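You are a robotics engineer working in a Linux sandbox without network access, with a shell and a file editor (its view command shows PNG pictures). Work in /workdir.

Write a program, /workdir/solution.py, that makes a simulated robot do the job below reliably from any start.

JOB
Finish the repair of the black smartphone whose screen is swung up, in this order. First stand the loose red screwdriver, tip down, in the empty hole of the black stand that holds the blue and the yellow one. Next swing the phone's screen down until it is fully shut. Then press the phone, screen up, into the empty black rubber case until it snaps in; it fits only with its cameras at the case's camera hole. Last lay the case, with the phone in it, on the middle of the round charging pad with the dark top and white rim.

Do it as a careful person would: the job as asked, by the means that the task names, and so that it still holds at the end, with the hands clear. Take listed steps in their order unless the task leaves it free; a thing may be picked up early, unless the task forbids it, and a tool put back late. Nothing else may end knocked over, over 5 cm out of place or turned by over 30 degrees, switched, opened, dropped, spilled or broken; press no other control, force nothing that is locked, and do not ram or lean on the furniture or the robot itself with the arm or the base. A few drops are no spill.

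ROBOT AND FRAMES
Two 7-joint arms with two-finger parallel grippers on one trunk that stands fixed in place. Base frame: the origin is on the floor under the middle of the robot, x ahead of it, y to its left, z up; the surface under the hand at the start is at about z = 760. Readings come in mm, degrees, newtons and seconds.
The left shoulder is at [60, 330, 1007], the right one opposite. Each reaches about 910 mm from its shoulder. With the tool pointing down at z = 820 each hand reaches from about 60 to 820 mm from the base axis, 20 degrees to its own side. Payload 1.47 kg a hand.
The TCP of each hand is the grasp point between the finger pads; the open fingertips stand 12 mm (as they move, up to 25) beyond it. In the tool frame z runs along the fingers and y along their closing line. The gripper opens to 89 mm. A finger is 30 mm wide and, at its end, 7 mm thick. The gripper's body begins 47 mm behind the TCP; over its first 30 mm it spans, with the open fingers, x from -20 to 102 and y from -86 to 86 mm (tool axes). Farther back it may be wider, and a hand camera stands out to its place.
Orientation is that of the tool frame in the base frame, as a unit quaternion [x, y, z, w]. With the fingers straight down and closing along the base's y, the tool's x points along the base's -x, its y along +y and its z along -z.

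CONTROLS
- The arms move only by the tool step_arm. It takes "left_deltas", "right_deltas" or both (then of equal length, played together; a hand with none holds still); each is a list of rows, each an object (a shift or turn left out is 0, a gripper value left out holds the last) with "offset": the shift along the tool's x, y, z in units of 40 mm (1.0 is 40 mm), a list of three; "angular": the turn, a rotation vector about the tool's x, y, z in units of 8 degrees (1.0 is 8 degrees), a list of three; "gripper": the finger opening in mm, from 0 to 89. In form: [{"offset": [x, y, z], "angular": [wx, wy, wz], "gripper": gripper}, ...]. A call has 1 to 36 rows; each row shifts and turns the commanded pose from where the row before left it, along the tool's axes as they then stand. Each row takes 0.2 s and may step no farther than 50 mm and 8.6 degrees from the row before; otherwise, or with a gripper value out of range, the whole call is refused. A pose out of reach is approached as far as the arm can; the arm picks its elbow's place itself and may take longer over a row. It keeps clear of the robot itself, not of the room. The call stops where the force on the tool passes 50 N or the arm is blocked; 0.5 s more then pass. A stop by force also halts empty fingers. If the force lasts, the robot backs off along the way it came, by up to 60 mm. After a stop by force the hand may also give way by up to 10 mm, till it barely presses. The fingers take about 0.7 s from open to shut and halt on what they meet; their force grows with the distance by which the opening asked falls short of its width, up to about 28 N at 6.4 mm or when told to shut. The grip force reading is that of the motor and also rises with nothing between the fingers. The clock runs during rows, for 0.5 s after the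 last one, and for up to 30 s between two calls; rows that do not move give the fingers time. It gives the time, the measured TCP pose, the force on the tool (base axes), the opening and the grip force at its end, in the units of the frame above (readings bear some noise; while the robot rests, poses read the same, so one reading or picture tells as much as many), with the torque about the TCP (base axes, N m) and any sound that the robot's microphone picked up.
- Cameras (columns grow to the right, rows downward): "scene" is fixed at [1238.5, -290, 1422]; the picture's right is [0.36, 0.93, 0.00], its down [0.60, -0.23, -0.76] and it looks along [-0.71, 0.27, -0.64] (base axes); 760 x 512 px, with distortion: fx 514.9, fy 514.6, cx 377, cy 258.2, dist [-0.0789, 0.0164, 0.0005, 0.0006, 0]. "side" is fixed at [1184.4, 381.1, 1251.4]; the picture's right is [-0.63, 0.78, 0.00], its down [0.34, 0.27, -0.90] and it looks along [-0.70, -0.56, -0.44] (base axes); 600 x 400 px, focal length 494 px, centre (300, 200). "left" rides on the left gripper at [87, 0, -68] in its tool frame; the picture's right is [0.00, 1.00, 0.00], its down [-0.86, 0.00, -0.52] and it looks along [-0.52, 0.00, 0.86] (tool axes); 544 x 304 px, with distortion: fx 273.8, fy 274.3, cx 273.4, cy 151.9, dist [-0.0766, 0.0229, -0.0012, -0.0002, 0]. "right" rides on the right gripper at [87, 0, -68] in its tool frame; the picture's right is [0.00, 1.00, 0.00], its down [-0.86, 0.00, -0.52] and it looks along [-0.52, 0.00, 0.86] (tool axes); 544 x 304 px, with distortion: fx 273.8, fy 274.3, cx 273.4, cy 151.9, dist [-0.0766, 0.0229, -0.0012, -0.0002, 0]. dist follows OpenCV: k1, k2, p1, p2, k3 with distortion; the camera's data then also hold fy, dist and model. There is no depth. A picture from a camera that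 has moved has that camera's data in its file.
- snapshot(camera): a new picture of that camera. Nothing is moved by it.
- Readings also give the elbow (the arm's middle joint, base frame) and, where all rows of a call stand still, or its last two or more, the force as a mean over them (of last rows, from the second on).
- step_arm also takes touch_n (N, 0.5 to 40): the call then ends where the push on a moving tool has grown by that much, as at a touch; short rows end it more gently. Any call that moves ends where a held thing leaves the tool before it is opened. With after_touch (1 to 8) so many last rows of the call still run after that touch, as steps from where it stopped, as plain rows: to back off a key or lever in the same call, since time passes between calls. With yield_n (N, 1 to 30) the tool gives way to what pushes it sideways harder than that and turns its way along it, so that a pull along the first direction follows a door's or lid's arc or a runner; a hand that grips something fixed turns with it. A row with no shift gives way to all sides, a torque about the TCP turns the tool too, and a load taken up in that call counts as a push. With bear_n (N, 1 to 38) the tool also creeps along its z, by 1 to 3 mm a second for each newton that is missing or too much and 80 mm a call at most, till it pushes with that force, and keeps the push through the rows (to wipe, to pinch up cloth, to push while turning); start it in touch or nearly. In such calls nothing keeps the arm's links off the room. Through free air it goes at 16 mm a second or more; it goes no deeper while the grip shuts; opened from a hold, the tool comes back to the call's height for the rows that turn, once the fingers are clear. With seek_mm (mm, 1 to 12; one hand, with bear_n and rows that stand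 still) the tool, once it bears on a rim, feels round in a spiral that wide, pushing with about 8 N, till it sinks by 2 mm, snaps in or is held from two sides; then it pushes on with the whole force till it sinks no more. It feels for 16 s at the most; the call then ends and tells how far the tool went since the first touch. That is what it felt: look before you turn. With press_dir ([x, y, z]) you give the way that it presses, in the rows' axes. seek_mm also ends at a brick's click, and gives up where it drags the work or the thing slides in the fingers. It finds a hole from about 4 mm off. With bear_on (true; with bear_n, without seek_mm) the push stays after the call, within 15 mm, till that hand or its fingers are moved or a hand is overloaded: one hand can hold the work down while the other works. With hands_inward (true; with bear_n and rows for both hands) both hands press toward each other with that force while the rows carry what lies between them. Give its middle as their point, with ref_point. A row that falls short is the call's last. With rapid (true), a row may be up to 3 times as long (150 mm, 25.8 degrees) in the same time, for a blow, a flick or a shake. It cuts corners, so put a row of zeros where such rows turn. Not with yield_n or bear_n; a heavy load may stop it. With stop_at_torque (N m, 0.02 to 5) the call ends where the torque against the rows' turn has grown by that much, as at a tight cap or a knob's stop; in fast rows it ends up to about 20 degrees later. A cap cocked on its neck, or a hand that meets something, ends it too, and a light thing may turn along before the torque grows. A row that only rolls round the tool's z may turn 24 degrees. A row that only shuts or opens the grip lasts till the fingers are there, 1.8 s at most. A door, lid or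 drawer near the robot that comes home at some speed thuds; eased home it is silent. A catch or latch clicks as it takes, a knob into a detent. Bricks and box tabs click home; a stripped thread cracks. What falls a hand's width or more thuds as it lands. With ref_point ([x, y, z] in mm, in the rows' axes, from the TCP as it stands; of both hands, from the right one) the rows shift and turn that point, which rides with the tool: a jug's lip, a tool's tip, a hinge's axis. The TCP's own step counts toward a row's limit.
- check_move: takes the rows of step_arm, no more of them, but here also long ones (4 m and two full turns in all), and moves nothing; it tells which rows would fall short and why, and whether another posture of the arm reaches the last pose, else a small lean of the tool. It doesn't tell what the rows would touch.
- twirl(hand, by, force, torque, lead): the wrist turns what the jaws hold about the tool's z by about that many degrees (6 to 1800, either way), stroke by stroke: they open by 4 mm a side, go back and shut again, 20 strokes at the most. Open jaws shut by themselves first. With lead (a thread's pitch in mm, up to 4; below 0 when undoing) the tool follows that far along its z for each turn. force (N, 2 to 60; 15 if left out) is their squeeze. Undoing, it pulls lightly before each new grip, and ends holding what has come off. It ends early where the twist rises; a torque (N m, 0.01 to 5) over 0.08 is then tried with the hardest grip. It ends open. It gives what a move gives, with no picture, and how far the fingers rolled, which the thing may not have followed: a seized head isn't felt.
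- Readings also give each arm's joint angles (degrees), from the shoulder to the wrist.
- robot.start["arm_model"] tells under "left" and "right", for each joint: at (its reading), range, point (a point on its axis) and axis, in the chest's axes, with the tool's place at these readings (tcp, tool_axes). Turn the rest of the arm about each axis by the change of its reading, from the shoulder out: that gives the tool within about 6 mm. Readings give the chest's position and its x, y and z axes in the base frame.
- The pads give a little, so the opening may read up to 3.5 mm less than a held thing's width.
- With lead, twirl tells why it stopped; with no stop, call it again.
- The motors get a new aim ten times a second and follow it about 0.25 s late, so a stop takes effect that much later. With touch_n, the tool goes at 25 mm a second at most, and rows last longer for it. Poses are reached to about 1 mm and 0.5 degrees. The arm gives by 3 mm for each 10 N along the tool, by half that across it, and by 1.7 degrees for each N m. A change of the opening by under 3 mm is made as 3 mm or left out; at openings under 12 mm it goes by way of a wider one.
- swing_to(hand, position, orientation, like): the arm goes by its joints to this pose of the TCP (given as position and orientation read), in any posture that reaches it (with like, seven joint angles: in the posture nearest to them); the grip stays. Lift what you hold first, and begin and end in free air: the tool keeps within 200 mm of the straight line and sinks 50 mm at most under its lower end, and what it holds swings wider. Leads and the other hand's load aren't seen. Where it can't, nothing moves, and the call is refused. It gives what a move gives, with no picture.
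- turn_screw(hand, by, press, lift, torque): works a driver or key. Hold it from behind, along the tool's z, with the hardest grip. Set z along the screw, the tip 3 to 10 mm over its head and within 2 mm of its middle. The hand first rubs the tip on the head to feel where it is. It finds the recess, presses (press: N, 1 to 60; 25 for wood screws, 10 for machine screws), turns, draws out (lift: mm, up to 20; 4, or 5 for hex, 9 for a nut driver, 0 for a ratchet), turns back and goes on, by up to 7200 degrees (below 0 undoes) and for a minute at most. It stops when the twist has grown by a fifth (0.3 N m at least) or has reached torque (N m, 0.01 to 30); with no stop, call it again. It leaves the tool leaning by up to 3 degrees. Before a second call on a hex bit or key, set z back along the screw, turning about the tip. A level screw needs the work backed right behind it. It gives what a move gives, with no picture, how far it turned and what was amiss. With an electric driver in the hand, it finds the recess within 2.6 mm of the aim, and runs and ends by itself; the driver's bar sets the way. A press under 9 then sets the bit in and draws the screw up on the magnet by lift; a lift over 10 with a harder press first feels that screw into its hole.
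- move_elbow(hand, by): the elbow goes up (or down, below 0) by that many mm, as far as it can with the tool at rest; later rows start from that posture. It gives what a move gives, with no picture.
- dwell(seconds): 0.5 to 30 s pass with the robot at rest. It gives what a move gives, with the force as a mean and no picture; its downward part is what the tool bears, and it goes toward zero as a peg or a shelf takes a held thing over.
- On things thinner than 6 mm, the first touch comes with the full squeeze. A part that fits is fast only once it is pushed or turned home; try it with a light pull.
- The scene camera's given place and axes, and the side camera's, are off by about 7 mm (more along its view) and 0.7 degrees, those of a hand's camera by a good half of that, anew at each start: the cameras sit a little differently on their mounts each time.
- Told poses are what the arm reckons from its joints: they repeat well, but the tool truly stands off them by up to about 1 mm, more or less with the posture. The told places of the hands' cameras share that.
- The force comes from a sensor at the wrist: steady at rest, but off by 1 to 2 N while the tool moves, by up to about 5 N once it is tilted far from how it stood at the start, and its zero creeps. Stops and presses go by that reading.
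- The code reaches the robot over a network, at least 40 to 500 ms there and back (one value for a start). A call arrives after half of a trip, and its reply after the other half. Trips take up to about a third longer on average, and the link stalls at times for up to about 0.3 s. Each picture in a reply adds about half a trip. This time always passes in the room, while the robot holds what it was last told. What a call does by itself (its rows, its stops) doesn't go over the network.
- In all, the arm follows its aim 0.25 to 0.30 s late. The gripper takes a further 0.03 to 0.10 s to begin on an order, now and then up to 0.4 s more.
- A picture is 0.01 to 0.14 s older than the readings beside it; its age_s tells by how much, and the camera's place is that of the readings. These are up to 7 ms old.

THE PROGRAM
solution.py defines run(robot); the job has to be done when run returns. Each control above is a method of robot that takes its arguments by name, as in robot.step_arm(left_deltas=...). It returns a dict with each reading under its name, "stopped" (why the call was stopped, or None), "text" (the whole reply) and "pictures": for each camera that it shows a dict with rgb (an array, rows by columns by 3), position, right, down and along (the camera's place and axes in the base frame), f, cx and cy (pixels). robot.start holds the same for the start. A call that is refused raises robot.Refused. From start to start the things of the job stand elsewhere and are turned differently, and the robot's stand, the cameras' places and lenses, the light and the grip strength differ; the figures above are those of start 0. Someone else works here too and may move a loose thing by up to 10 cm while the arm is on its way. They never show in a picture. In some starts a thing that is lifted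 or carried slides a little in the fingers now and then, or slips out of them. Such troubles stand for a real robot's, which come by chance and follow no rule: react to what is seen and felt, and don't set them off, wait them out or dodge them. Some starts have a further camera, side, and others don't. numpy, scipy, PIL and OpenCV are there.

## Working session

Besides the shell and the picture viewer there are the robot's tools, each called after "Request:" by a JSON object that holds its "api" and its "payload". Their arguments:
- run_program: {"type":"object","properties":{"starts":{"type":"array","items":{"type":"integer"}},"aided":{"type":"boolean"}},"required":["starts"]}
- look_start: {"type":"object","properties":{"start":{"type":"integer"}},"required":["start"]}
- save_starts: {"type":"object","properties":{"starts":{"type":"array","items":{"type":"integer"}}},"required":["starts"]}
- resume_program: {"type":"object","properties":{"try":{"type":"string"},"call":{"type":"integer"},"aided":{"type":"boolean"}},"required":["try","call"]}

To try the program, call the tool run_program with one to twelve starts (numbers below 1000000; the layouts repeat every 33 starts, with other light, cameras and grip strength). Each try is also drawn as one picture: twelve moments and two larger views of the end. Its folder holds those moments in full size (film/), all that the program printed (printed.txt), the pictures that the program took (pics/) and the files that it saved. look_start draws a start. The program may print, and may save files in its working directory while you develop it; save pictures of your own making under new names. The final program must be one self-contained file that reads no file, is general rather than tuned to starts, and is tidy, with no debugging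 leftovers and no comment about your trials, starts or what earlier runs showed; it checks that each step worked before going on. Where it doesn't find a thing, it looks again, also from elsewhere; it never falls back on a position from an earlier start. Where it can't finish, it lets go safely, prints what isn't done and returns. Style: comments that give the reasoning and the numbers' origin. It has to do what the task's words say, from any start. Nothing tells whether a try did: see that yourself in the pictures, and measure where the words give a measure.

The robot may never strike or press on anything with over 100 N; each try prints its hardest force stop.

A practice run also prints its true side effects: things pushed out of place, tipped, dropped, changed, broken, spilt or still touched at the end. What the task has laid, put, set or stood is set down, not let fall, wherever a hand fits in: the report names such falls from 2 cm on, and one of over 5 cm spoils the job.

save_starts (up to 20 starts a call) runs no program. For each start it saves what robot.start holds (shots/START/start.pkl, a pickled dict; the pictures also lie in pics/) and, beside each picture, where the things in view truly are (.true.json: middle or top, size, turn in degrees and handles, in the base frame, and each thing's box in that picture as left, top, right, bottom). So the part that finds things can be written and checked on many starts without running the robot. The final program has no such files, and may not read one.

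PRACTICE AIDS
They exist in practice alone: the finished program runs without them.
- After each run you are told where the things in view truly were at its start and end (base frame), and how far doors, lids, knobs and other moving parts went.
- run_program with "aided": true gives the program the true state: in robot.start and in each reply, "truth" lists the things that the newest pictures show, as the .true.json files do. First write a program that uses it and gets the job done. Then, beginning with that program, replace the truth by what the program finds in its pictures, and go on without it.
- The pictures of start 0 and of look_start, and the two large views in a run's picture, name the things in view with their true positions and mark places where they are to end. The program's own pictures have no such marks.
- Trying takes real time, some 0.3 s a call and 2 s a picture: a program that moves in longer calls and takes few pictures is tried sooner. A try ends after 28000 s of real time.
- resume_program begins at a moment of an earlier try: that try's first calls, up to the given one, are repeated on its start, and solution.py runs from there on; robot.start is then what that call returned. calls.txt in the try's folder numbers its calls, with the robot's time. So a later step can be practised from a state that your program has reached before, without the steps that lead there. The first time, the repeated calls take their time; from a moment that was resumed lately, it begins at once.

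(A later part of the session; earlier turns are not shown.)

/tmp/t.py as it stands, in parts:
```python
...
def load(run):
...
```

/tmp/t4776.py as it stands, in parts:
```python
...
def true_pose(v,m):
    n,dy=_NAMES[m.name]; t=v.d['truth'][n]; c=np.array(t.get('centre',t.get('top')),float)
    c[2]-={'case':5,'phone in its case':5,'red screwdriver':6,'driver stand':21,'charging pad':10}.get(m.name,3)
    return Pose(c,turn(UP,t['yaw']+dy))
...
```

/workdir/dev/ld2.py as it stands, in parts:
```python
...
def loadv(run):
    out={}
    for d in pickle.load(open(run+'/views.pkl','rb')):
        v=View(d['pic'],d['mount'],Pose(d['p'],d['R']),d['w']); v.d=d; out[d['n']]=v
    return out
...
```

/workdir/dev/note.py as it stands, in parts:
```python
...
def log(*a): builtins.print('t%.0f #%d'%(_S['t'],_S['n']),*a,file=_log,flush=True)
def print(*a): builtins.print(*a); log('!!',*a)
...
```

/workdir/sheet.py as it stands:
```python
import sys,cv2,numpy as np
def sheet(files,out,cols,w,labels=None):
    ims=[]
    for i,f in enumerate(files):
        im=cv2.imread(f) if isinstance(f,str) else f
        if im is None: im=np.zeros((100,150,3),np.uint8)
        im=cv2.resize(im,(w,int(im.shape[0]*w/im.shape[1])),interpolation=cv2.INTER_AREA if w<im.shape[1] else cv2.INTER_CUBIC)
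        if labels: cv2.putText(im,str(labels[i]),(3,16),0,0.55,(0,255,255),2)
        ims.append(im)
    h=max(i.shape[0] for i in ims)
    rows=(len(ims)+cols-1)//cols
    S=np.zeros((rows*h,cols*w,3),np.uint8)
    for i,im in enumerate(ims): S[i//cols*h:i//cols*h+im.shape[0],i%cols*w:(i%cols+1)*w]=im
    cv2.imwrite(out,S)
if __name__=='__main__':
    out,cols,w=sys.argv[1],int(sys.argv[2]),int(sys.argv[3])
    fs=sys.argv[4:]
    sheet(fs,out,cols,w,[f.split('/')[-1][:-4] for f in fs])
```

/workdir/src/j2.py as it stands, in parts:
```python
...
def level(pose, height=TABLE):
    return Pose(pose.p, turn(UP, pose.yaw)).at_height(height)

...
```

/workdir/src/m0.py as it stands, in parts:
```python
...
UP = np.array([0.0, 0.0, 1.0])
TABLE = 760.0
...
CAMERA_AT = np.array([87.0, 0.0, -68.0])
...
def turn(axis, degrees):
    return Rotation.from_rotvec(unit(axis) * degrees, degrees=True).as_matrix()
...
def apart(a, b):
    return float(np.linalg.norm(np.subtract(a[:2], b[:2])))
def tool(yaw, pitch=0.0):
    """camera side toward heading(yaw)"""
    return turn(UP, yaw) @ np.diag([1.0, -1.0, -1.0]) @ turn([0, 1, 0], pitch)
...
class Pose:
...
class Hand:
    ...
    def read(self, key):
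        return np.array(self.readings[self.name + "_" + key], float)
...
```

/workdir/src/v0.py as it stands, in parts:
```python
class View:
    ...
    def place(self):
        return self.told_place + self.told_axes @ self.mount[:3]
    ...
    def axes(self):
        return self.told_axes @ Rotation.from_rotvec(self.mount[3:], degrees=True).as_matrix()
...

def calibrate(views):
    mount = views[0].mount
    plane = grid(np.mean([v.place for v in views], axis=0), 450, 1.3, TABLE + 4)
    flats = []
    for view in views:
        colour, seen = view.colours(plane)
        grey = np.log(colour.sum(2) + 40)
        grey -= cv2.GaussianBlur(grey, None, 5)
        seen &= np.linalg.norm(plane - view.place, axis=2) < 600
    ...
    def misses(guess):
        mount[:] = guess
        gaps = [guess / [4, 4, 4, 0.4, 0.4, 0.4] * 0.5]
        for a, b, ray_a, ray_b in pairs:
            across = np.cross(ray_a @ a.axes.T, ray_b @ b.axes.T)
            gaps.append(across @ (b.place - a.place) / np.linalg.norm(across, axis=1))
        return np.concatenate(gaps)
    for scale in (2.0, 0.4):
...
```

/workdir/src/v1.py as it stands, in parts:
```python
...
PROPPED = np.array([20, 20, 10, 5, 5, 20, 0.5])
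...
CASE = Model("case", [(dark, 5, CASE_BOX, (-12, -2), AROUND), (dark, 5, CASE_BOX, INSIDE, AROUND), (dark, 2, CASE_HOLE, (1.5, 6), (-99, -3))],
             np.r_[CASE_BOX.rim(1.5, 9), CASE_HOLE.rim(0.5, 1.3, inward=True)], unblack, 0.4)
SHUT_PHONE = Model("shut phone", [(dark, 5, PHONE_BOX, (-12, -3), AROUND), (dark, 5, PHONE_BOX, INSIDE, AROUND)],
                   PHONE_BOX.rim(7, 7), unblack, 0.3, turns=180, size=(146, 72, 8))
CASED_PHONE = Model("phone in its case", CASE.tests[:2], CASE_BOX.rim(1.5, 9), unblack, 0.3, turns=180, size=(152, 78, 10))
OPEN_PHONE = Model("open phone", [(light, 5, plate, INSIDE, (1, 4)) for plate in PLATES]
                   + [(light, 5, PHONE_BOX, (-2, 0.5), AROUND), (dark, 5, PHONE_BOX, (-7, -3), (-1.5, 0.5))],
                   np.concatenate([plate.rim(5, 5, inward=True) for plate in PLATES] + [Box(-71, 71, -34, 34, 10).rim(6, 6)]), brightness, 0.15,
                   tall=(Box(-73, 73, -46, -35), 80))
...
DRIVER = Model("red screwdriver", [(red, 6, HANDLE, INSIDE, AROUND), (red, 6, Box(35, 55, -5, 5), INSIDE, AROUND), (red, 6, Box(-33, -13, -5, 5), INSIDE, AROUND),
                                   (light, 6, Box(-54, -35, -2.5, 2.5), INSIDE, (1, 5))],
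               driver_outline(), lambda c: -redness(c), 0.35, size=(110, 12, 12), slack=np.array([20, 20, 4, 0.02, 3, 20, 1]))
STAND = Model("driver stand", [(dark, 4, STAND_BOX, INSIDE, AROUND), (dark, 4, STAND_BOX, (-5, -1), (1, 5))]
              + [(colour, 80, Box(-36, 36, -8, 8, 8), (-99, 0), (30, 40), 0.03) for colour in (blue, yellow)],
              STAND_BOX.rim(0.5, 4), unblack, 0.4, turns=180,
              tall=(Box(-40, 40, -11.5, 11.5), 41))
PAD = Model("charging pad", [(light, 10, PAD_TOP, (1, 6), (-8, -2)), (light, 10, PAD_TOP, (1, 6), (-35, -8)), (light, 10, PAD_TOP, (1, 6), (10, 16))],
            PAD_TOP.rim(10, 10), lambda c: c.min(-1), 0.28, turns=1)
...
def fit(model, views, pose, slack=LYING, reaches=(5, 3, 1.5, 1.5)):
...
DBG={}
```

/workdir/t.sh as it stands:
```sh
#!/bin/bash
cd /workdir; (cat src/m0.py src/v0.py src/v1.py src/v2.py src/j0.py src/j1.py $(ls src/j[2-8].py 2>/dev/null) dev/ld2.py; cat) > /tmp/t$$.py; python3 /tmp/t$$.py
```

Request:
{"api": "run_program", "payload": {"starts": [0,2,4,5,6,7], "aided": true}}

```text
start 0: the program ran to its end; ended at 312 s after 187 calls; force stops 0; side effects: none; picture: runs/028_start0/film.png
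truly, at the start (base frame, mm): red precision screwdriver middle [643.0, 205.0, 766.0], turned -135.0 degrees; front driver stand hole top [475.0, -178.0, 764.0], turned -135.0 degrees; phone screen middle [600.0, 52.0, 804.0], turned to 95.0 degrees (shut 0.0, open 115.0); black phone case middle [418.0, -40.0, 765.0], turned -94.0 degrees; charging pad top [676.0, -218.0, 770.0], turned 144.0 degrees; blue precision screwdriver middle [498.0, -198.0, 819.0], turned -135.0 degrees; yellow precision screwdriver middle [518.0, -218.0, 819.0], turned -135.0 degrees; black driver stand middle [495.0, -198.0, 781.0], turned -135.0 degrees; black speaker module middle [560.0, -87.0, 772.0], turned 163.0 degrees; grey loudspeaker middle [579.0, -155.0, 763.0], turned -135.0 degrees; red phone battery middle [557.0, -84.0, 768.0], turned -139.0 degrees; opened phone middle [564.0, -92.0, 767.0], turned -139.0 degrees; flat screen pouch middle [564.0, -91.0, 762.0], turned -134.0 degrees; clear zip bag middle [598.0, -166.0, 765.0], its own corners [[550.0, -114.0, 775.0], [528.0, -184.0, 767.0], [647.0, -219.0, 761.0], [668.0, -148.0, 762.0]], 100% lying open; wireless charging pad cord middle [632.0, -247.0, 782.0]; black sub board middle [614.0, -133.0, 762.0], turned -135.0 degrees
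truly, at the end (base frame, mm): red precision screwdriver middle [476.0, -184.0, 818.0], turned 0.0 degrees; front driver stand hole top [475.0, -178.0, 764.0], turned -135.0 degrees; phone screen middle [678.0, -217.0, 778.0], turned to -0.0 degrees (shut 0.0, open 115.0); black phone case middle [678.0, -217.0, 775.0], turned 84.0 degrees; charging pad top [675.0, -218.0, 770.0], turned 144.0 degrees; yellow precision screwdriver middle [518.0, -218.0, 819.0], turned -135.0 degrees; blue precision screwdriver middle [498.0, -198.0, 819.0], turned -135.0 degrees; black driver stand middle [495.0, -198.0, 781.0], turned -135.0 degrees; square processor chip middle [640.0, 534.0, 763.0], turned -127.0 degrees
truly, parts that move: phone screen turns from 0 (shut) to 115 (open) degrees: 95 at the start, -0 to 95 on the way, -0 at the end; battery connector turns from 0 (shut) to 45 (open) degrees: 0 at the start, 0 to 0 on the way, 0 at the end; screen connector turns from 0 (shut) to 45 (open) degrees: 0 at the start, 0 to 0 on the way, 0 at the end; right mouse button slides from 0 (shut) to 1 (open) mm: -0 at the start, -0 to -0 on the way, -0 at the end; left mouse button slides from 0 (shut) to 1 (open) mm: -0 at the start, -0 to -0 on the way, -0 at the end; mouse wheel turns from 0 (shut) to 360 (open) degrees: -0 at the start, -0 to -0 on the way, -0 at the end; case side button slides from 0 (shut) to 1 (open) mm: -0 at the start, -0 to -0 on the way, -0 at the end; phone power key slides from 0 (shut) to 1 (open) mm: -0 at the start, -0 to -0 on the way, -0 at the end
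Trying to lay the case on the charging pad: the case isn't flat on the middle of the pad.

start 2: the program ran to its end; ended at 258 s after 159 calls; force stops 0; side effects: none; picture: runs/028_start2/film.png
truly, at the start (base frame, mm): red precision screwdriver middle [643.0, 205.0, 766.0], turned -135.0 degrees; front driver stand hole top [475.0, -178.0, 764.0], turned -135.0 degrees; phone screen middle [600.0, 52.0, 804.0], turned to 95.0 degrees (shut 0.0, open 115.0); black phone case middle [448.0, -19.0, 765.0], turned 54.0 degrees; charging pad top [676.0, -217.0, 770.0], turned 168.0 degrees; blue precision screwdriver middle [498.0, -198.0, 819.0], turned -135.0 degrees; yellow precision screwdriver middle [518.0, -218.0, 819.0], turned -135.0 degrees; black driver stand middle [495.0, -198.0, 781.0], turned -135.0 degrees; black phone battery middle [570.0, 87.0, 763.0], turned -143.0 degrees; black smartphone middle [577.0, 82.0, 763.0], turned -143.0 degrees; screen connector middle [595.0, 72.0, 764.0], turned to 0.0 degrees (shut 0.0, open 45.0); battery connector middle [578.0, 59.0, 764.0], turned to 0.0 degrees (shut 0.0, open 45.0); black speaker module middle [560.0, -87.0, 772.0], turned 163.0 degrees; grey loudspeaker middle [579.0, -155.0, 763.0], turned -135.0 degrees; red phone battery middle [557.0, -84.0, 768.0], turned -139.0 degrees; opened phone middle [564.0, -92.0, 767.0], turned -139.0 degrees
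truly, at the end (base frame, mm): red precision screwdriver middle [476.0, -182.0, 819.0], turned 1.0 degrees; front driver stand hole top [475.0, -178.0, 764.0], turned -135.0 degrees; phone screen middle [677.0, -217.0, 778.0], turned to -0.0 degrees (shut 0.0, open 115.0); black phone case middle [677.0, -217.0, 775.0], turned 84.0 degrees; charging pad top [676.0, -217.0, 770.0], turned 168.0 degrees; yellow precision screwdriver middle [518.0, -218.0, 819.0], turned -135.0 degrees; blue precision screwdriver middle [498.0, -198.0, 819.0], turned -135.0 degrees; black driver stand middle [495.0, -198.0, 781.0], turned -135.0 degrees
truly, parts that move: phone screen turns from 0 (shut) to 115 (open) degrees: 95 at the start, -0 to 95 on the way, -0 at the end; screen connector turns from 0 (shut) to 45 (open) degrees: 0 at the start, 0 to 0 on the way, 0 at the end; battery connector turns from 0 (shut) to 45 (open) degrees: 0 at the start, 0 to 0 on the way, 0 at the end; case side button slides from 0 (shut) to 1 (open) mm: -0 at the start, -0 to -0 on the way, -0 at the end; right mouse button slides from 0 (shut) to 1 (open) mm: -0 at the start, -0 to -0 on the way, -0 at the end; left mouse button slides from 0 (shut) to 1 (open) mm: -0 at the start, -0 to -0 on the way, -0 at the end; mouse wheel turns from 0 (shut) to 360 (open) degrees: -0 at the start, -0 to -0 on the way, -0 at the end; phone power key slides from 0 (shut) to 1 (open) mm: -0 at the start, -0 to -0 on the way, -0 at the end

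start 4: the program ran to its end; ended at 448 s after 235 calls; force stops 2, the hardest at 50 N; side effects: bubble pouch was pushed out of place; picture: runs/028_start4/film.png
truly, at the start (base frame, mm): red precision screwdriver middle [573.0, 205.0, 766.0], turned -135.0 degrees; front driver stand hole top [404.0, -178.0, 764.0], turned -135.0 degrees; phone screen middle [530.0, 52.0, 804.0], turned to 95.0 degrees (shut 0.0, open 115.0); black phone case middle [320.0, -49.0, 765.0], turned -43.0 degrees; charging pad top [605.0, -217.0, 770.0], turned 164.0 degrees; wireless charging pad cord middle [552.0, -253.0, 783.0]; wireless charging pad plug middle [601.0, -346.0, 772.0], turned -135.0 degrees; yellow precision screwdriver middle [447.0, -218.0, 819.0], turned -135.0 degrees; wireless charging pad middle [605.0, -217.0, 765.0], turned 164.0 degrees; blue precision screwdriver middle [428.0, -198.0, 819.0], turned -135.0 degrees; clear zip bag middle [529.0, -163.0, 765.0], its own corners [[481.0, -110.0, 775.0], [458.0, -180.0, 767.0], [576.0, -217.0, 761.0], [599.0, -147.0, 762.0]], 100% lying open; grey earpiece flex middle [561.0, -150.0, 762.0], turned -135.0 degrees; grey loudspeaker middle [509.0, -155.0, 763.0], turned -135.0 degrees; small chip card middle [581.0, -137.0, 762.0], turned -135.0 degrees; black sub board middle [544.0, -133.0, 762.0], turned -135.0 degrees; black driver stand middle [424.0, -198.0, 781.0], turned -135.0 degrees
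truly, at the end (base frame, mm): red precision screwdriver middle [410.0, -177.0, 818.0], turned 72.0 degrees; front driver stand hole top [404.0, -178.0, 764.0], turned -135.0 degrees; phone screen middle [566.0, 17.0, 767.0], turned to -0.0 degrees (shut 0.0, open 115.0); black phone case middle [320.0, -49.0, 765.0], turned -43.0 degrees; charging pad top [605.0, -217.0, 770.0], turned 164.0 degrees; yellow precision screwdriver middle [447.0, -218.0, 819.0], turned -135.0 degrees; blue precision screwdriver middle [428.0, -198.0, 819.0], turned -135.0 degrees; black driver stand middle [424.0, -198.0, 781.0], turned -135.0 degrees; wireless charging pad plug middle [601.0, -346.0, 772.0], turned -135.0 degrees; wireless charging pad cord middle [552.0, -253.0, 783.0]
truly, parts that move: phone screen turns from 0 (shut) to 115 (open) degrees: 95 at the start, -0 to 95 on the way, -0 at the end; screen connector turns from 0 (shut) to 45 (open) degrees: 0 at the start, 0 to 0 on the way, 0 at the end; battery connector turns from 0 (shut) to 45 (open) degrees: 0 at the start, 0 to 0 on the way, 0 at the end; right mouse button slides from 0 (shut) to 1 (open) mm: -0 at the start, -0 to -0 on the way, -0 at the end; left mouse button slides from 0 (shut) to 1 (open) mm: -0 at the start, -0 to -0 on the way, -0 at the end; mouse wheel turns from 0 (shut) to 360 (open) degrees: -0 at the start, -0 to -0 on the way, -0 at the end; case side button slides from 0 (shut) to 1 (open) mm: -0 at the start, -0 to -0 on the way, -0 at the end; phone power key slides from 0 (shut) to 1 (open) mm: -0 at the start, -0 to -0 on the way, -0 at the end
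Trying to press the phone into its case: the fingers shut to 0 mm, not on the shut phone.
Trying to press the phone into its case: the shut phone is not where it was.
Trying to press the phone into its case: the fingers shut to 0 mm, not on the shut phone.
Trying to press the phone into its case: the fingers shut to 0 mm, not on the shut phone.
Trying to press the phone into its case: the fingers shut to 61 mm, not on the shut phone.
Trying to press the phone into its case: the fingers shut to 0 mm, not on the shut phone.
Not done: press the phone into its case; lay the case on the charging pad.

start 5: the program ran to its end; ended at 366 s after 232 calls; force stops 0; side effects: none; picture: runs/028_start5/film.png
truly, at the start (base frame, mm): red precision screwdriver middle [573.0, 205.0, 766.0], turned -135.0 degrees; front driver stand hole top [404.0, -178.0, 764.0], turned -135.0 degrees; phone screen middle [530.0, 52.0, 804.0], turned to 95.0 degrees (shut 0.0, open 115.0); black phone case middle [376.0, -11.0, 765.0], turned 120.0 degrees; charging pad top [605.0, -217.0, 770.0], turned -176.0 degrees; blue precision screwdriver middle [428.0, -198.0, 819.0], turned -135.0 degrees; yellow precision screwdriver middle [447.0, -218.0, 819.0], turned -135.0 degrees; black phone battery middle [500.0, 87.0, 763.0], turned -143.0 degrees; black smartphone middle [507.0, 82.0, 763.0], turned -143.0 degrees; battery connector middle [507.0, 59.0, 764.0], turned to 0.0 degrees (shut 0.0, open 45.0); screen connector middle [524.0, 72.0, 764.0], turned to 0.0 degrees (shut 0.0, open 45.0); black driver stand middle [424.0, -198.0, 781.0], turned -135.0 degrees; black speaker module middle [490.0, -87.0, 772.0], turned 163.0 degrees; grey loudspeaker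 middle [509.0, -155.0, 763.0], turned -135.0 degrees; red phone battery middle [486.0, -84.0, 768.0], turned -139.0 degrees; opened phone middle [493.0, -92.0, 767.0], turned -139.0 degrees
truly, at the end (base frame, mm): red precision screwdriver middle [404.0, -180.0, 819.0], turned -64.0 degrees; front driver stand hole top [404.0, -178.0, 764.0], turned -135.0 degrees; phone screen middle [528.0, 66.0, 767.0], turned to -0.0 degrees (shut 0.0, open 115.0); black phone case middle [376.0, -11.0, 765.0], turned 120.0 degrees; charging pad top [605.0, -217.0, 770.0], turned -176.0 degrees; yellow precision screwdriver middle [447.0, -218.0, 819.0], turned -135.0 degrees; blue precision screwdriver middle [428.0, -198.0, 819.0], turned -135.0 degrees; wireless charging pad cord middle [545.0, -263.0, 784.0]; black driver stand middle [424.0, -198.0, 781.0], turned -135.0 degrees; wireless charging pad plug middle [601.0, -346.0, 772.0], turned -135.0 degrees
truly, parts that move: phone screen turns from 0 (shut) to 115 (open) degrees: 95 at the start, -0 to 95 on the way, -0 at the end; battery connector turns from 0 (shut) to 45 (open) degrees: 0 at the start, 0 to 0 on the way, 0 at the end; screen connector turns from 0 (shut) to 45 (open) degrees: 0 at the start, 0 to 0 on the way, 0 at the end; right mouse button slides from 0 (shut) to 1 (open) mm: -0 at the start, -0 to -0 on the way, -0 at the end; left mouse button slides from 0 (shut) to 1 (open) mm: -0 at the start, -0 to -0 on the way, -0 at the end; mouse wheel turns from 0 (shut) to 360 (open) degrees: -0 at the start, -0 to -0 on the way, -0 at the end; case side button slides from 0 (shut) to 1 (open) mm: -0 at the start, -0 to -0 on the way, -0 at the end; phone power key slides from 0 (shut) to 1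 (open) mm: -0 at the start, -0 to -0 on the way, -0 at the end
Trying to stand the red screwdriver in its hole: the red screwdriver slipped out of the fingers.
Trying to press the phone into its case: the fingers shut to 0 mm, not on the shut phone.
Trying to press the phone into its case: the fingers shut to 0 mm, not on the shut phone.
Trying to press the phone into its case: the fingers shut to 0 mm, not on the shut phone.
Trying to press the phone into its case: the fingers shut to 0 mm, not on the shut phone.
Trying to press the phone into its case: the shut phone is not where it was.
Trying to press the phone into its case: the shut phone is not where it was.
Not done: press the phone into its case; lay the case on the charging pad.

start 6: the program ran to its end; ended at 405 s after 206 calls; force stops 0; side effects: none; picture: runs/028_start6/film.png
truly, at the start (base frame, mm): red precision screwdriver middle [643.0, 205.0, 766.0], turned -135.0 degrees; front driver stand hole top [475.0, -178.0, 764.0], turned -135.0 degrees; phone screen middle [600.0, 52.0, 804.0], turned to 95.0 degrees (shut 0.0, open 115.0); black phone case middle [414.0, 7.0, 765.0], turned -132.0 degrees; charging pad top [753.0, -414.0, 770.0], turned 126.0 degrees; yellow precision screwdriver middle [518.0, -218.0, 819.0], turned -135.0 degrees; blue precision screwdriver middle [498.0, -198.0, 819.0], turned -135.0 degrees; black driver stand middle [495.0, -198.0, 781.0], turned -135.0 degrees; grey loudspeaker middle [579.0, -155.0, 763.0], turned -135.0 degrees; clear zip bag middle [600.0, -163.0, 765.0], its own corners [[552.0, -109.0, 774.0], [529.0, -179.0, 768.0], [647.0, -217.0, 761.0], [670.0, -147.0, 762.0]], 100% lying open; black sub board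 middle [614.0, -133.0, 762.0], turned -135.0 degrees; black speaker module middle [560.0, -87.0, 772.0], turned 163.0 degrees; opened phone middle [564.0, -92.0, 767.0], turned -139.0 degrees; grey earpiece flex middle [632.0, -150.0, 762.0], turned -135.0 degrees; red phone battery middle [557.0, -84.0, 768.0], turned -139.0 degrees; flat screen pouch middle [564.0, -91.0, 762.0], turned -134.0 degrees
truly, at the end (base frame, mm): red precision screwdriver middle [476.0, -183.0, 819.0], turned 0.0 degrees; front driver stand hole top [475.0, -178.0, 764.0], turned -135.0 degrees; phone screen middle [538.0, -30.0, 767.0], turned to -0.0 degrees (shut 0.0, open 115.0); black phone case middle [437.0, -19.0, 765.0], turned -132.0 degrees; charging pad top [753.0, -414.0, 770.0], turned 126.0 degrees; yellow precision screwdriver middle [518.0, -218.0, 819.0], turned -135.0 degrees; blue precision screwdriver middle [498.0, -198.0, 819.0], turned -135.0 degrees; black driver stand middle [495.0, -198.0, 781.0], turned -135.0 degrees; square processor chip middle [640.0, 534.0, 763.0], turned -127.0 degrees
truly, parts that move: phone screen turns from 0 (shut) to 115 (open) degrees: 95 at the start, -0 to 95 on the way, -0 at the end; case side button slides from 0 (shut) to 1 (open) mm: -0 at the start, -0 to 0.5 on the way, -0 at the end; screen connector turns from 0 (shut) to 45 (open) degrees: 0 at the start, 0 to 0 on the way, 0 at the end; battery connector turns from 0 (shut) to 45 (open) degrees: 0 at the start, 0 to 0 on the way, 0 at the end; right mouse button slides from 0 (shut) to 1 (open) mm: -0 at the start, -0 to -0 on the way, -0 at the end; left mouse button slides from 0 (shut) to 1 (open) mm: -0 at the start, -0 to -0 on the way, -0 at the end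; mouse wheel turns from 0 (shut) to 360 (open) degrees: -0 at the start, -0 to -0 on the way, -0 at the end; phone power key slides from 0 (shut) to 1 (open) mm: -0 at the start, -0 to -0 on the way, -0 at the end
Trying to press the phone into its case: the shut phone slipped out of the fingers.
Trying to press the phone into its case: the fingers shut to 36 mm, not on the shut phone.
Trying to press the phone into its case: the fingers shut to 3 mm, not on the shut phone.
Trying to press the phone into its case: the fingers shut to 0 mm, not on the shut phone.
Trying to press the phone into its case: the shut phone is not where it was.
Trying to press the phone into its case: the shut phone is not where it was.
Not done: press the phone into its case; lay the case on the charging pad.

start 7: the program ran to its end; ended at 526 s after 319 calls; force stops 1, the hardest at 62 N; side effects: none; picture: runs/028_start7/film.png
truly, at the start (base frame, mm): red precision screwdriver middle [608.0, 170.0, 766.0], turned -135.0 degrees; front driver stand hole top [440.0, -213.0, 764.0], turned -135.0 degrees; phone screen middle [565.0, 17.0, 804.0], turned to 95.0 degrees (shut 0.0, open 115.0); black phone case middle [367.0, -104.0, 765.0], turned 135.0 degrees; charging pad top [641.0, -253.0, 770.0], turned -148.0 degrees; blue precision screwdriver middle [463.0, -233.0, 819.0], turned -135.0 degrees; yellow precision screwdriver middle [483.0, -253.0, 819.0], turned -135.0 degrees; black driver stand middle [460.0, -233.0, 781.0], turned -135.0 degrees; case side button middle [359.0, -151.0, 765.0], slid to -0.0 (shut 0.0, open 1.0); black speaker module middle [525.0, -122.0, 772.0], turned 163.0 degrees; red phone battery middle [521.0,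 -119.0, 768.0], turned -139.0 degrees; opened phone middle [528.0, -127.0, 767.0], turned -139.0 degrees; flat screen pouch middle [529.0, -126.0, 762.0], turned -134.0 degrees; grey loudspeaker middle [544.0, -191.0, 763.0], turned -135.0 degrees; clear zip bag middle [564.0, -198.0, 765.0], its own corners [[517.0, -145.0, 774.0], [494.0, -215.0, 768.0], [611.0, -252.0, 761.0], [634.0, -182.0, 762.0]], 100% lying open; black sub board middle [579.0, -169.0, 762.0], turned -135.0 degrees
truly, at the end (base frame, mm): red precision screwdriver middle [444.0, -215.0, 818.0], turned -154.0 degrees; front driver stand hole top [440.0, -213.0, 764.0], turned -135.0 degrees; phone screen middle [641.0, -252.0, 778.0], turned to -0.0 degrees (shut 0.0, open 115.0); black phone case middle [641.0, -251.0, 775.0], turned 24.0 degrees; charging pad top [640.0, -252.0, 770.0], turned -149.0 degrees; yellow precision screwdriver middle [483.0, -253.0, 819.0], turned -135.0 degrees; blue precision screwdriver middle [463.0, -233.0, 819.0], turned -135.0 degrees; black driver stand middle [460.0, -233.0, 781.0], turned -135.0 degrees; wireless charging pad cord middle [577.0, -313.0, 784.0]; salmon soldering mat middle [582.0, 585.0, 761.0], turned -135.0 degrees; wireless charging pad plug middle [636.0, -382.0, 772.0], turned -135.0 degrees
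truly, parts that move: phone screen turns from 0 (shut) to 115 (open) degrees: 95 at the start, -0 to 95 on the way, -0 at the end; case side button slides from 0 (shut) to 1 (open) mm: -0 at the start, -0 to -0 on the way, -0 at the end; screen connector turns from 0 (shut) to 45 (open) degrees: 0 at the start, 0 to 0 on the way, 0 at the end; battery connector turns from 0 (shut) to 45 (open) degrees: 0 at the start, 0 to 0 on the way, 0 at the end; right mouse button slides from 0 (shut) to 1 (open) mm: -0 at the start, -0 to -0 on the way, -0 at the end; left mouse button slides from 0 (shut) to 1 (open) mm: -0 at the start, -0 to -0 on the way, -0 at the end; mouse wheel turns from 0 (shut) to 360 (open) degrees: -0 at the start, -0 to -0 on the way, -0 at the end; alcohol pump dish slides from 0 (shut) to 6 (open) mm: -0 at the start, -0 to -0 on the way, -0 at the end
Trying to stand the red screwdriver in its hole: the red screwdriver is not where it was.
Trying to press the phone into its case: the shut phone slipped out of the fingers.
Trying to press the phone into its case: the shut phone slipped out of the fingers.
Trying to press the phone into its case: the phone doesn't snap in.
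Trying to lay the case on the charging pad: the phone in its case slipped out of the fingers.
```

```bash
cd /workdir; for s in 4 5 6; do echo == $s; sed -n '/screen touch/,$p' runs/028_start$s/log.txt | grep -v -E "posture|choose" | sed -E 's/  +/ /g; s/\[ /[/g; s/ \]/]/g' | cut -c1-150 | head -24; done
```

```text
== 4
t138 #70 screen touch 10.3 []
t140 #71 heard click
t140 #71 screen pressed 8.4 ['click'] [-4. 1.8 11.9]
t143 #73 guess case [322.5 -50. 760.] yaw 140.0 ERR [2.5 -1. -2.] 3.0 tilt 0/0 0.61 0.61
t143 #73 guess case [507.5 82.5 760.] yaw 40.0 ERR [187.5 131.5 -2.] -97.0 tilt 0/0 0.34 0.18
t143 #73 guess case [770. 177.5 760.] yaw 44.0 ERR [450. 226.5 -2.] -93.0 tilt 0/0 0.32 0.22
t158 #79 recognise case [320.4 -49.3 760.] yaw 137.1 ERR [0.4 -0.3 -2.] 0.1 tilt 0/-0 2 0.4 0.94
t166 #84 refused swing_to left [769.8 176.2 955.] it found no way there; nothing moved
t166 #85 refused swing_to left [801. 190.6 955.] it found no way there; nothing moved
t166 #86 refused swing_to left [748.7 108.4 955.] it found no way there; nothing moved
t172 #88 recognise case [765.3 171. 760.] yaw -132.1 ERR [445.3 220. -2.] 90.9 tilt 0/0 2 0.29 0.47
t184 #92 recognise case [535.1 103.2 760.] yaw 37.2 ERR [215.1 152.2 -2.] -99.8 tilt 0/0 2 0.42 0.4
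t215 #110 guess case [320. -50. 760.] yaw 136.0 ERR [0. -1. -2.] -1.0 tilt 0/0 0.58 0.55
t215 #110 guess case [527.5 97.5 760.] yaw 40.0 ERR [207.5 146.5 -2.] -97.0 tilt 0/0 0.42 0.16
t215 #110 guess case [485. 62.5 760.] yaw -140.0 ERR [165. 111.5 -2.] 83.0 tilt 0/0 0.38 0.13
t226 #114 recognise case [320.4 -49.3 760.] yaw 137.2 ERR [0.4 -0.3 -2.] 0.2 tilt 0/-0 2 0.43 0.93
t237 #119 recognise shut phone [507.6 81.9 765.9] yaw 37.1 ERR [0.6 -0.1 5.9] 0.1 tilt 0/0 2 0.94 0.99
t247 #125 close_in shut phone [508.4 83.5 765.9] yaw 36.9 ERR [1.4 1.5 5.9] -0.1 tilt 0/0 0.9
t248 #127 close_in shut phone [507.5 83.3 765.9] yaw 37.7 ERR [0.5 1.3 5.9] 0.7 tilt 0/0 0.6
t254 #129 STOP stopped in row 1 (right hand): the held thing left the tool; the commanded pose is now the measured 
t256 #130 !! Trying to press the phone into its case: the fingers shut to 0 mm, not on the shut phone.
t265 #135 recognise case [320.3 -49.3 760.] yaw 137.2 ERR [0.3 -0.3 -2.] 0.2 tilt 0/-0 2 0.45 0.93
t277 #140 recognise shut phone [523.3 65.5 765.9] yaw 37.8 ERR [0.3 -0.5 5.9] -0.2 tilt 0/-0 2 0.94 0.99
t286 #146 close_in shut phone [524.7 67.2 765.9] yaw 37.6 ERR [1.7 1.2 5.9] -0.4 tilt 0/0 0.82
== 5
t158 #96 screen touch 8.6 ['click']
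t158 #96 screen pressed 8.6 ['click'] [0.4 0.1 1.]
t159 #97 guess case [377.5 -12.5 760.] yaw -60.0 ERR [1.5 -1.5 -2.] 0.0 tilt 0/0 0.62 0.42
t159 #97 guess case [507.5 80. 760.] yaw 44.0 ERR [131.5 91. -2.] 104.0 tilt 0/0 0.39 0.17
t159 #97 guess case [770. 180. 760.] yaw 48.0 ERR [394. 191. -2.] 108.0 tilt 0/0 0.32 0.22
t173 #103 recognise case [376.4 -12.6 760.] yaw -59.8 ERR [0.4 -1.6 -2.] 0.2 tilt 0/-0 2 0.7 0.97
t184 #109 recognise shut phone [507.5 82.1 767.2] yaw 37.3 ERR [0.5 0.1 7.2] 0.3 tilt 0/0 2 0.93 0.98
t190 #114 close_in shut phone [509. 82.9 767.2] yaw 37.1 ERR [2. 0.9 7.2] 0.1 tilt 0/0 0.97
t192 #116 close_in shut phone [508.6 83.1 767.2] yaw 37.9 ERR [1.6 1.1 7.2] 0.9 tilt 0/0 0.62
t198 #119 !! Trying to press the phone into its case: the fingers shut to 0 mm, not on the shut phone.
t210 #126 recognise case [376.4 -12.8 760.] yaw -59.7 ERR [0.4 -1.8 -2.] 0.3 tilt 0/-0 2 0.71 0.96
t220 #131 recognise shut phone [522.4 67.1 767.2] yaw 39.7 ERR [0.4 0.1 7.2] -0.3 tilt 0/0 2 0.93 0.95
t226 #136 close_in shut phone [524.5 67.9 767.2] yaw 39.6 ERR [2.5 0.9 7.2] -0.4 tilt 0/0 0.88
t227 #138 close_in shut phone [523.7 67.7 767.2] yaw 40.4 ERR [1.7 0.7 7.2] 0.4 tilt 0/0 0.64
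t234 #141 !! Trying to press the phone into its case: the fingers shut to 0 mm, not on the shut phone.
t245 #148 recognise case [376.6 -12.5 760.] yaw -59.8 ERR [0.6 -1.5 -2.] 0.2 tilt 0/-0 2 0.71 0.97
t256 #153 recognise shut phone [530. 60.3 767.2] yaw 41.0 ERR [1. 0.3 7.2] 0.0 tilt 0/0 2 0.91 0.96
t264 #159 close_in shut phone [534.4 62.5 767.2] yaw 40.7 ERR [5.4 2.5 7.2] -0.3 tilt 0/0 0.7
t264 #161 close_in shut phone [536. 62.3 767.2] yaw 40.7 ERR [7. 2.3 7.2] -0.3 tilt 0/0 0.63
t266 #163 close_in shut phone [539.2 63.9 767.2] yaw 40.8 ERR [10.2 3.9 7.2] -0.2 tilt 0/0 0.61
t267 #165 close_in shut phone [539.2 64.2 767.2] yaw 40.8 ERR [10.2 4.2 7.2] -0.2 tilt 0/0 0.6
t272 #168 !! Trying to press the phone into its case: the fingers shut to 0 mm, not on the shut phone.
t282 #174 recognise case [376.3 -12.5 760.] yaw -59.8 ERR [0.3 -1.5 -2.] 0.2 tilt 0/-0 2 0.7 0.96
t292 #179 recognise shut phone [531.3 59.3 767.2] yaw 41.3 ERR [1.3 0.3 7.2] 0.3 tilt 0/0 2 0.9 0.98
== 6
t151 #69 screen touch 10.3 []
t153 #70 heard click
t153 #70 screen pressed 8.4 ['click'] [-5.1 2.7 12.]
t156 #72 guess case [415. 5. 760.] yaw 48.0 ERR [1. -2. -2.] 0.0 tilt 0/0 0.74 0.74
t156 #72 guess case [577.5 80. 760.] yaw 44.0 ERR [163.5 73. -2.] -4.0 tilt 0/0 0.37 0.15
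t156 #72 guess case [652.5 350. 760.] yaw 48.0 ERR [238.5 343. -2.] 0.0 tilt 0/0 0.3 0.15
t168 #78 recognise case [414.9 6. 760.] yaw 47.5 ERR [0.9 -1. -2.] -0.5 tilt 0/-0 2 0.75 0.96
t178 #82 recognise shut phone [577.5 81.8 760.] yaw 37.0 ERR [-0.5 -0.2 -0.] 0.0 tilt 0/-0 2 0.87 0.99
t184 #87 close_in shut phone [577.7 81.1 760.] yaw 36.9 ERR [-0.3 -0.9 -0.] -0.1 tilt 0/-0 1.0
t186 #89 close_in shut phone [577.3 81.1 760.] yaw 37.1 ERR [-0.7 -0.9 -0.] 0.1 tilt 0/-0 0.97
t191 #92 watch shut phone [577.9 80.2 760.] yaw 36.9 ERR [-0.1 -1.8 -0.] -0.1 tilt 0/-0 0.99 [-0.1 -1.7 -0.]
t196 #94 STOP stopped in row 6 (left hand): the held thing left the tool; the commanded pose is now the measured o
t196 #94 !! Trying to press the phone into its case: the shut phone slipped out of the fingers.
t208 #101 recognise case [431.5 18.2 760.] yaw 144.3 ERR [17.5 11.2 -2.] 96.3 tilt 0/0 2 0.31 0.2
t220 #106 recognise shut phone [489.4 20.9 764.8] yaw 44.5 ERR [-0.1 0.5 -3.2] -0.5 tilt 13/-1 2 0.58 0.97
t232 #111 recognise shut phone [490.8 19.4 764.8] yaw 45.0 ERR [0.8 -0.6 -3.2] 0.0 tilt 13/0 2 0.54 0.87
t240 #116 close_in shut phone [490.3 19.2 764.8] yaw 45.0 ERR [0.3 -0.8 -3.2] -0.0 tilt 13/-0 0.94
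t242 #118 close_in shut phone [489.4 19.6 764.8] yaw 44.8 ERR [-0.6 -0.4 -3.2] -0.2 tilt 13/-0 0.8
t251 #121 !! Trying to press the phone into its case: the fingers shut to 36 mm, not on the shut phone.
t261 #127 recognise case [418. 4.9 760.] yaw 43.7 ERR [1. -1.1 -2.] -0.3 tilt 0/0 2 0.6 0.89
t269 #131 recognise shut phone [515.6 -6.5 764.8] yaw 44.7 ERR [0.6 -0.5 4.8] -0.3 tilt 0/0 2 0.82 0.91
t275 #136 close_in shut phone [517. -5.5 764.8] yaw 44.7 ERR [2. 0.5 4.8] -0.3 tilt 0/0 0.94
t277 #138 close_in shut phone [517.8 -5.3 764.8] yaw 45.0 ERR [2.8 0.7 4.8] 0.0 tilt 0/0 0.87
t285 #141 heard click
```

View /workdir/runs/028_start4/film.png

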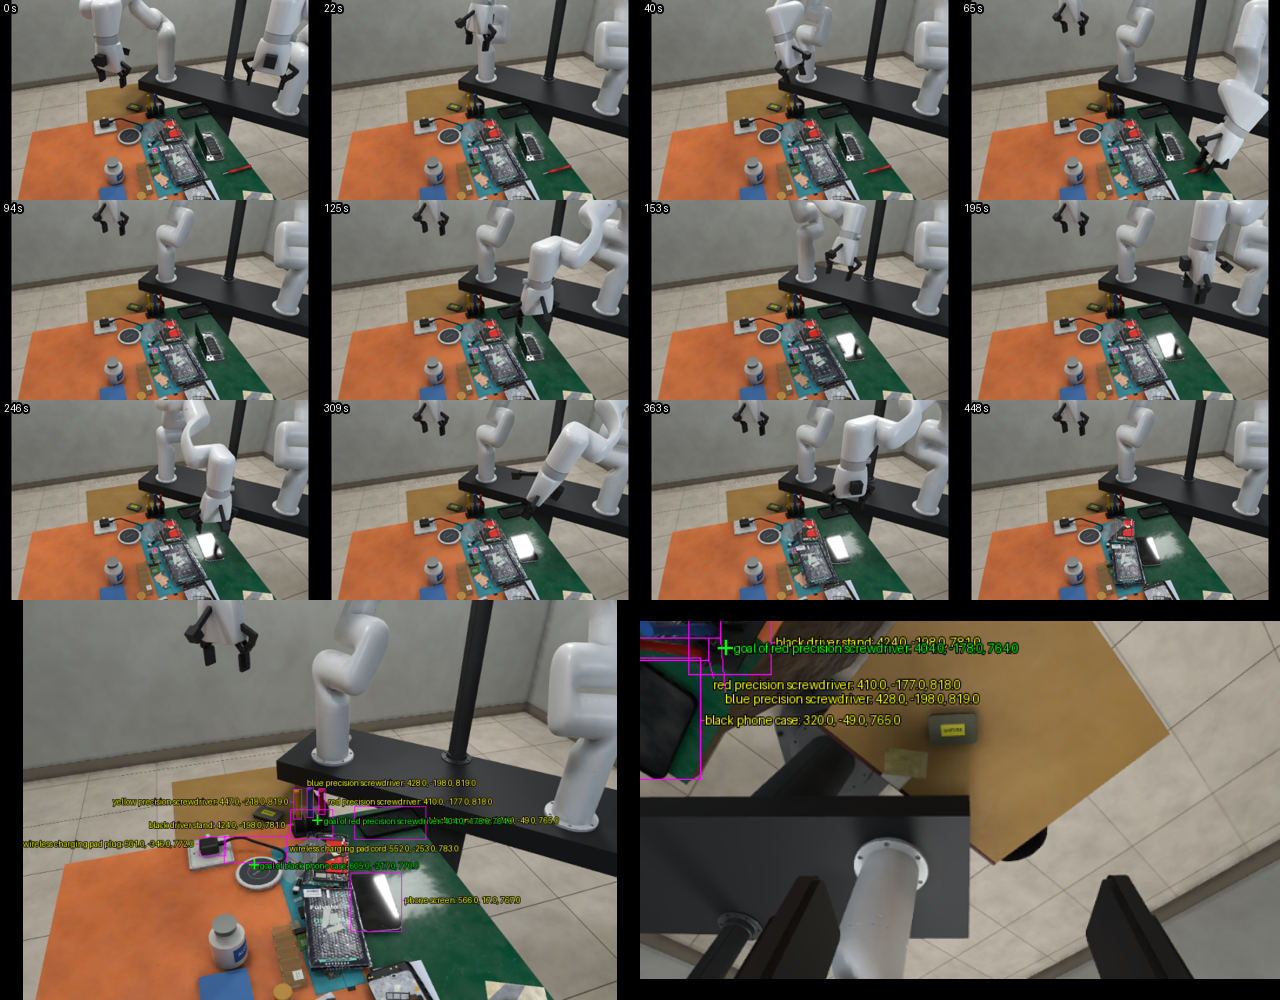

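```bash
cd /workdir; cat >> dev/ld2.py <<'EOF'
def pairs_of(run):
    """(model, [two views]) for every 'recognise' line with a true pose nearby"""
    import re
    V=loadv(run); ns=sorted(V); out=[]
    M={m.name:m for m in (CASE,SHUT_PHONE,CASED_PHONE,OPEN_PHONE,DRIVER,STAND,PAD)}
    for l in open(run+'/log.txt'):
        m=re.match(r't\d+ #(\d+) recognise (.*?) \[(.*?)\] yaw (\S+) ERR \[(.*?)\]',l)
        if m:
            n=int(m[1]); e=np.array(m[5].split(),float); p=np.array(m[3].split(),float)
            if np.hypot(*e[:2])<8:
                k=[x for x in ns if x<=n][-2:]; out.append((M[m[2]],[V[x] for x in k],Pose(p,turn(UP,float(m[4]))),n))
    return V,out
EOF
./t.sh <<'EOF'
for run in sorted(glob.glob('runs/02[58]_*')):
    V,P=pairs_of(run); s=''
    seen=set()
    for m,vs,p,n in P:
        if m in (CASE,SHUT_PHONE,CASED_PHONE,STAND,PAD) and m not in seen:
            seen.add(m); q,s0=fit(m,vs,level(p)); r,s1=fit(m,vs,q,PROPPED,(8,5,3,1.5,1.5))
            s+=' | %s %s z%.1f t%.1f %.2f/%.2f'%(m.name[:6],vs[0].d['hand'][0],r.p[2]-760,np.degrees(np.arccos(r.R[2,2])),s0,s1)
    print(run[5:],s)
    print('     mounts',{v.d['hand']:v.mount for n,v in V.items() if n>20})
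EOF
```

```text
025_start1  | driver r z1.0 t0.2 0.96/0.96 | case r z-0.9 t0.7 0.96/0.96 | shut p l z0.9 t2.9 0.94/0.99 | chargi r z2.2 t0.7 0.99/1.00 | phone  r z-0.3 t0.8 0.97/0.97
     mounts {'right': array([ 0.8,  1. , -0.7,  0.2,  0.2, -0.2]), 'left': array([-2. , -1.4, -7. , -0.1,  0.1, -0.2])}
025_start10  | driver r z-3.5 t0.8 0.96/0.97 | case r z-3.4 t0.5 0.97/0.99 | shut p l z3.8 t3.7 0.96/0.99 | chargi r z-1.7 t0.8 0.97/0.97 | phone  r z-2.8 t0.2 0.96/0.98
     mounts {'right': array([ 3.4, -2.1,  3.4, -0.1, -0.5, -0.1]), 'left': array([ 6.4, -1.5, -0.2,  0.1, -0.2, -0.2])}
025_start20  | driver r z-2.8 t1.0 0.97/0.96 | case l z0.6 t0.4 0.97/0.98 | shut p l z1.8 t1.2 0.98/0.99 | chargi r z-2.3 t1.4 0.91/0.90 | phone  l z0.0 t1.0 0.98/0.98
     mounts {'right': array([ 1.3, -0.4,  8. , -0.2, -0.2, -0. ]), 'left': array([ 4.1, -1.7, -0.1, -0.2,  0. ,  0.2])}
025_start3  | driver l z4.4 t1.8 0.74/0.89 | case l z-1.0 t0.8 0.96/0.96 | shut p l z1.3 t1.1 0.98/1.00 | chargi l z0.8 t0.7 0.97/0.97 | phone  l z-0.9 t1.1 0.97/0.97
     mounts {'left': array([ 1.5, -0.5, -0.3,  0.3, -0.2, -0.1]), 'right': array([ 0.7, -0.7, -4.8,  0.8, -0.2,  0.8])}
028_start0  | driver r z-4.6 t1.4 0.95/0.97 | case r z-3.0 t0.1 0.94/0.96 | shut p l z1.8 t1.0 1.00/1.00 | chargi r z-3.9 t1.2 0.99/1.00 | phone  r z-3.2 t1.3 0.96/0.97
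     mounts {'right': array([ 0.2, -0.5,  0.6, -0.5,  0.1, -0.6]), 'left': array([ 0.7,  1.4, -1.6,  0.1,  0.8, -0.4])}
028_start2  | driver r z-4.0 t1.0 0.96/0.97 | case r z-3.6 t1.6 0.96/0.99 | shut p l z2.5 t1.0 0.96/0.98 | chargi r z-2.4 t1.1 1.00/1.00 | phone  r z-3.3 t0.5 0.96/0.98
     mounts {'right': array([2.6, 0.9, 8.2, 0.1, 0.1, 0.3]), 'left': array([-0.4,  0.8, -3.5, -0.3,  0.1,  0.6])}
028_start4  | driver r z-1.8 t0.9 0.96/0.96 | case r z-1.9 t1.7 0.93/0.95 | shut p l z5.9 t0.2 0.86/0.99
     mounts {'right': array([-0.3, -2.2,  4.6,  0.4,  0. ,  0.2]), 'left': array([-1.2, -0.1,  2.5, -0.5,  0.4,  0.1])}
028_start5  | driver r z-2.3 t0.8 0.95/0.95 | case r z-2.4 t0.6 0.97/0.98 | shut p l z7.2 t0.2 0.65/0.98
     mounts {'right': array([-5.6, -0.3,  6. , -0.4, -0.7, -0.2]), 'left': array([-0.7, -0.8, 12. ,  0.3,  0.3, -0.4])}
028_start6  | driver r z-6.1 t0.4 0.91/0.97 | case l z-2.5 t1.8 0.97/0.98 | shut p l z0.8 t1.0 0.99/1.00
     mounts {'right': array([-1.6,  2.3, -0.3, -0.1,  0.3, -0.1]), 'left': array([0.8, 3.2, 1. , 0.4, 0.1, 0. ])}
028_start7  | driver r z-0.8 t1.1 0.97/0.97 | case r z-1.9 t0.5 0.99/0.99 | shut p l z1.9 t1.1 1.00/1.00 | chargi r z0.9 t1.2 1.00/1.00 | phone  r z-0.8 t0.4 0.96/0.96
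     mounts {'right': array([-1.4,  0.2, -7. , -0.1, -0.4, -0.6]), 'left': array([ 1.6, -1.7, -7.4, -0.1,  0. , -0.3])}
```

```bash
cd /workdir; python - <<'EOF'
s=open('src/v0.py').read()
s=s.replace('''            across = np.cross(ray_a @ a.axes.T, ray_b @ b.axes.T)
            gaps.append(across @ (b.place - a.place) / np.linalg.norm(across, axis=1))
''','''            ray_a, ray_b, base = ray_a @ a.axes.T, ray_b @ b.axes.T, b.place - a.place
            across = np.cross(ray_a, ray_b)
            size = np.linalg.norm(across, axis=1)
            height = a.place[2] + ray_a[:, 2] * (np.cross(base, ray_b) * across).sum(1) / size ** 2 - TABLE
            gaps += [across @ base / size, (height - CAL[0]) * CAL[1]]
            DBG.setdefault('h', {})[id(a), id(b)] = height
''')
s=s.replace("def calibrate(views):","CAL=[2.0,0.1]\ndef calibrate(views):")
open('src/v0.py','w').write(s)
EOF
cat > dev/x_cal.py <<'EOF'
def start_view(run,h,mount):
    d=json.load(open(f'{run}/pics/000_{h}.json')); d['rgb']=cv2.imread(f'{run}/pics/000_{h}.png')[...,::-1]
    R=tool(180); return View(d,mount,Pose(np.array(d['position'])-R@CAMERA_AT,R),89)
def recal(run,V):
    M={}
    for h in ('left','right'):
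        M[h]=np.zeros(6); vs=[v for n,v in V.items() if v.d['hand']==h]
        for v in vs: v.mount=M[h]
        DBG['h']={}
        calibrate([start_view(run,h,M[h])]+[v for v in vs if v.d['n']<=18])
        M[h+'h']=np.concatenate(list(DBG['h'].values()))
    return M
EOF
./t.sh <<'EOF'
exec(open('dev/x_cal.py').read())
runs=sorted(glob.glob('runs/02[58]_*'))
D={r:pairs_of(r) for r in runs}
for cal in ([2,0],[2,0.1],[1,0.25]):
    CAL[:]=cal; Z={}; E=[]
    for run in runs:
        V,P=D[run]; M=recal(run,V); seen=set()
        if cal[1]==0 and run in runs[:3]:
            for h in ('lefth','righth'): print(h,np.histogram(M[h],np.arange(-8,26,2))[0])
        for m,vs,p,n in P:
            if m in (CASE,SHUT_PHONE,CASED_PHONE,STAND,PAD) and m not in seen:
                seen.add(m); q,s0=fit(m,vs,level(p)); r,s1=fit(m,vs,q,PROPPED,(8,5,3,1.5,1.5))
                Z.setdefault(m.name,[]).append(r.p[2]-760)
                if m is not CASED_PHONE: E.append(apart(q.p,true_pose(vs[0],m).p))
    print(cal,'xy err mean %.2f max %.2f'%(np.mean(E),np.max(E)))
    for k,z in Z.items(): print('   ',k,np.array(z))
EOF
```

```text
lefth [  1   4  12  11  23  54 132 106  47  91  70  37  27  25   2   0]
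righth [  0   0   2  10  62  99 102  51 122  93  18  68  60   4   1   4]
lefth [  2   0   1   1  14  36  53 152  66  78  67  27  31   9   2   0]
righth [ 1  1  4 22 54 60 39 59 82 31  6  9  1  1  1  3]
lefth [ 2  0  5  3 18 25 53 90 61 53 35 18  9  7  3  2]
righth [ 0  3  8 13 32 64 44 59 89 34  7 13  0  0  0  1]
[2, 0] xy err mean 1.17 max 2.01
    driver stand [ 0.9 -3.6 -2.8  4.5 -4.6 -3.9 -1.8 -2.2 -6.  -0.8]
    case [-0.9 -3.4  0.7  1.4 -3.  -3.5 -1.9 -2.4 -2.6 -1.8]
    shut phone [0.6 3.9 1.8 4.4 1.7 2.4 5.8 7.1 0.8 1.9]
    charging pad [ 2.2 -1.6 -2.3  4.8 -4.  -2.3  0.9]
    phone in its case [-0.4 -2.7  0.1  3.  -3.2 -3.2 -0.8]
[2, 0.1] xy err mean 1.19 max 2.39
    driver stand [-3.7 -7.  -7.1 -7.1 -7.5 -7.4 -3.9 -6.6 -8.4 -6.8]
    case [-3.9 -6.8 -2.9 -6.4 -4.8 -6.4 -4.  -4.5 -5.2 -5.2]
    shut phone [-1.6 -3.  -1.9 -5.1 -2.1 -3.1 -1.  -2.1 -2.7 -1.8]
    charging pad [-3.  -6.  -7.  -7.  -6.8 -6.  -5.2]
    phone in its case [-4.3 -6.6 -4.6 -7.9 -5.6 -6.4 -6.2]
[1, 0.25] xy err mean 1.32 max 2.66
    driver stand [ -5.2  -8.8  -8.4 -12.3  -8.9  -7.8  -3.8 -18.   -9.4  -8.3]
    case [ -4.8  -8.4  -4.  -10.7  -5.9  -6.7  -4.2  -8.9  -5.6  -5.9]
    shut phone [-2.9 -4.8 -2.9 -9.8 -3.3 -4.1 -2.3 -3.9 -3.3 -3.1]
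    charging pad [ -4.7  -8.   -8.7 -12.5  -8.4  -6.6  -6.6]
    phone in its case [ -5.5  -8.4  -5.8 -12.7  -6.8  -6.8  -7.2]
```

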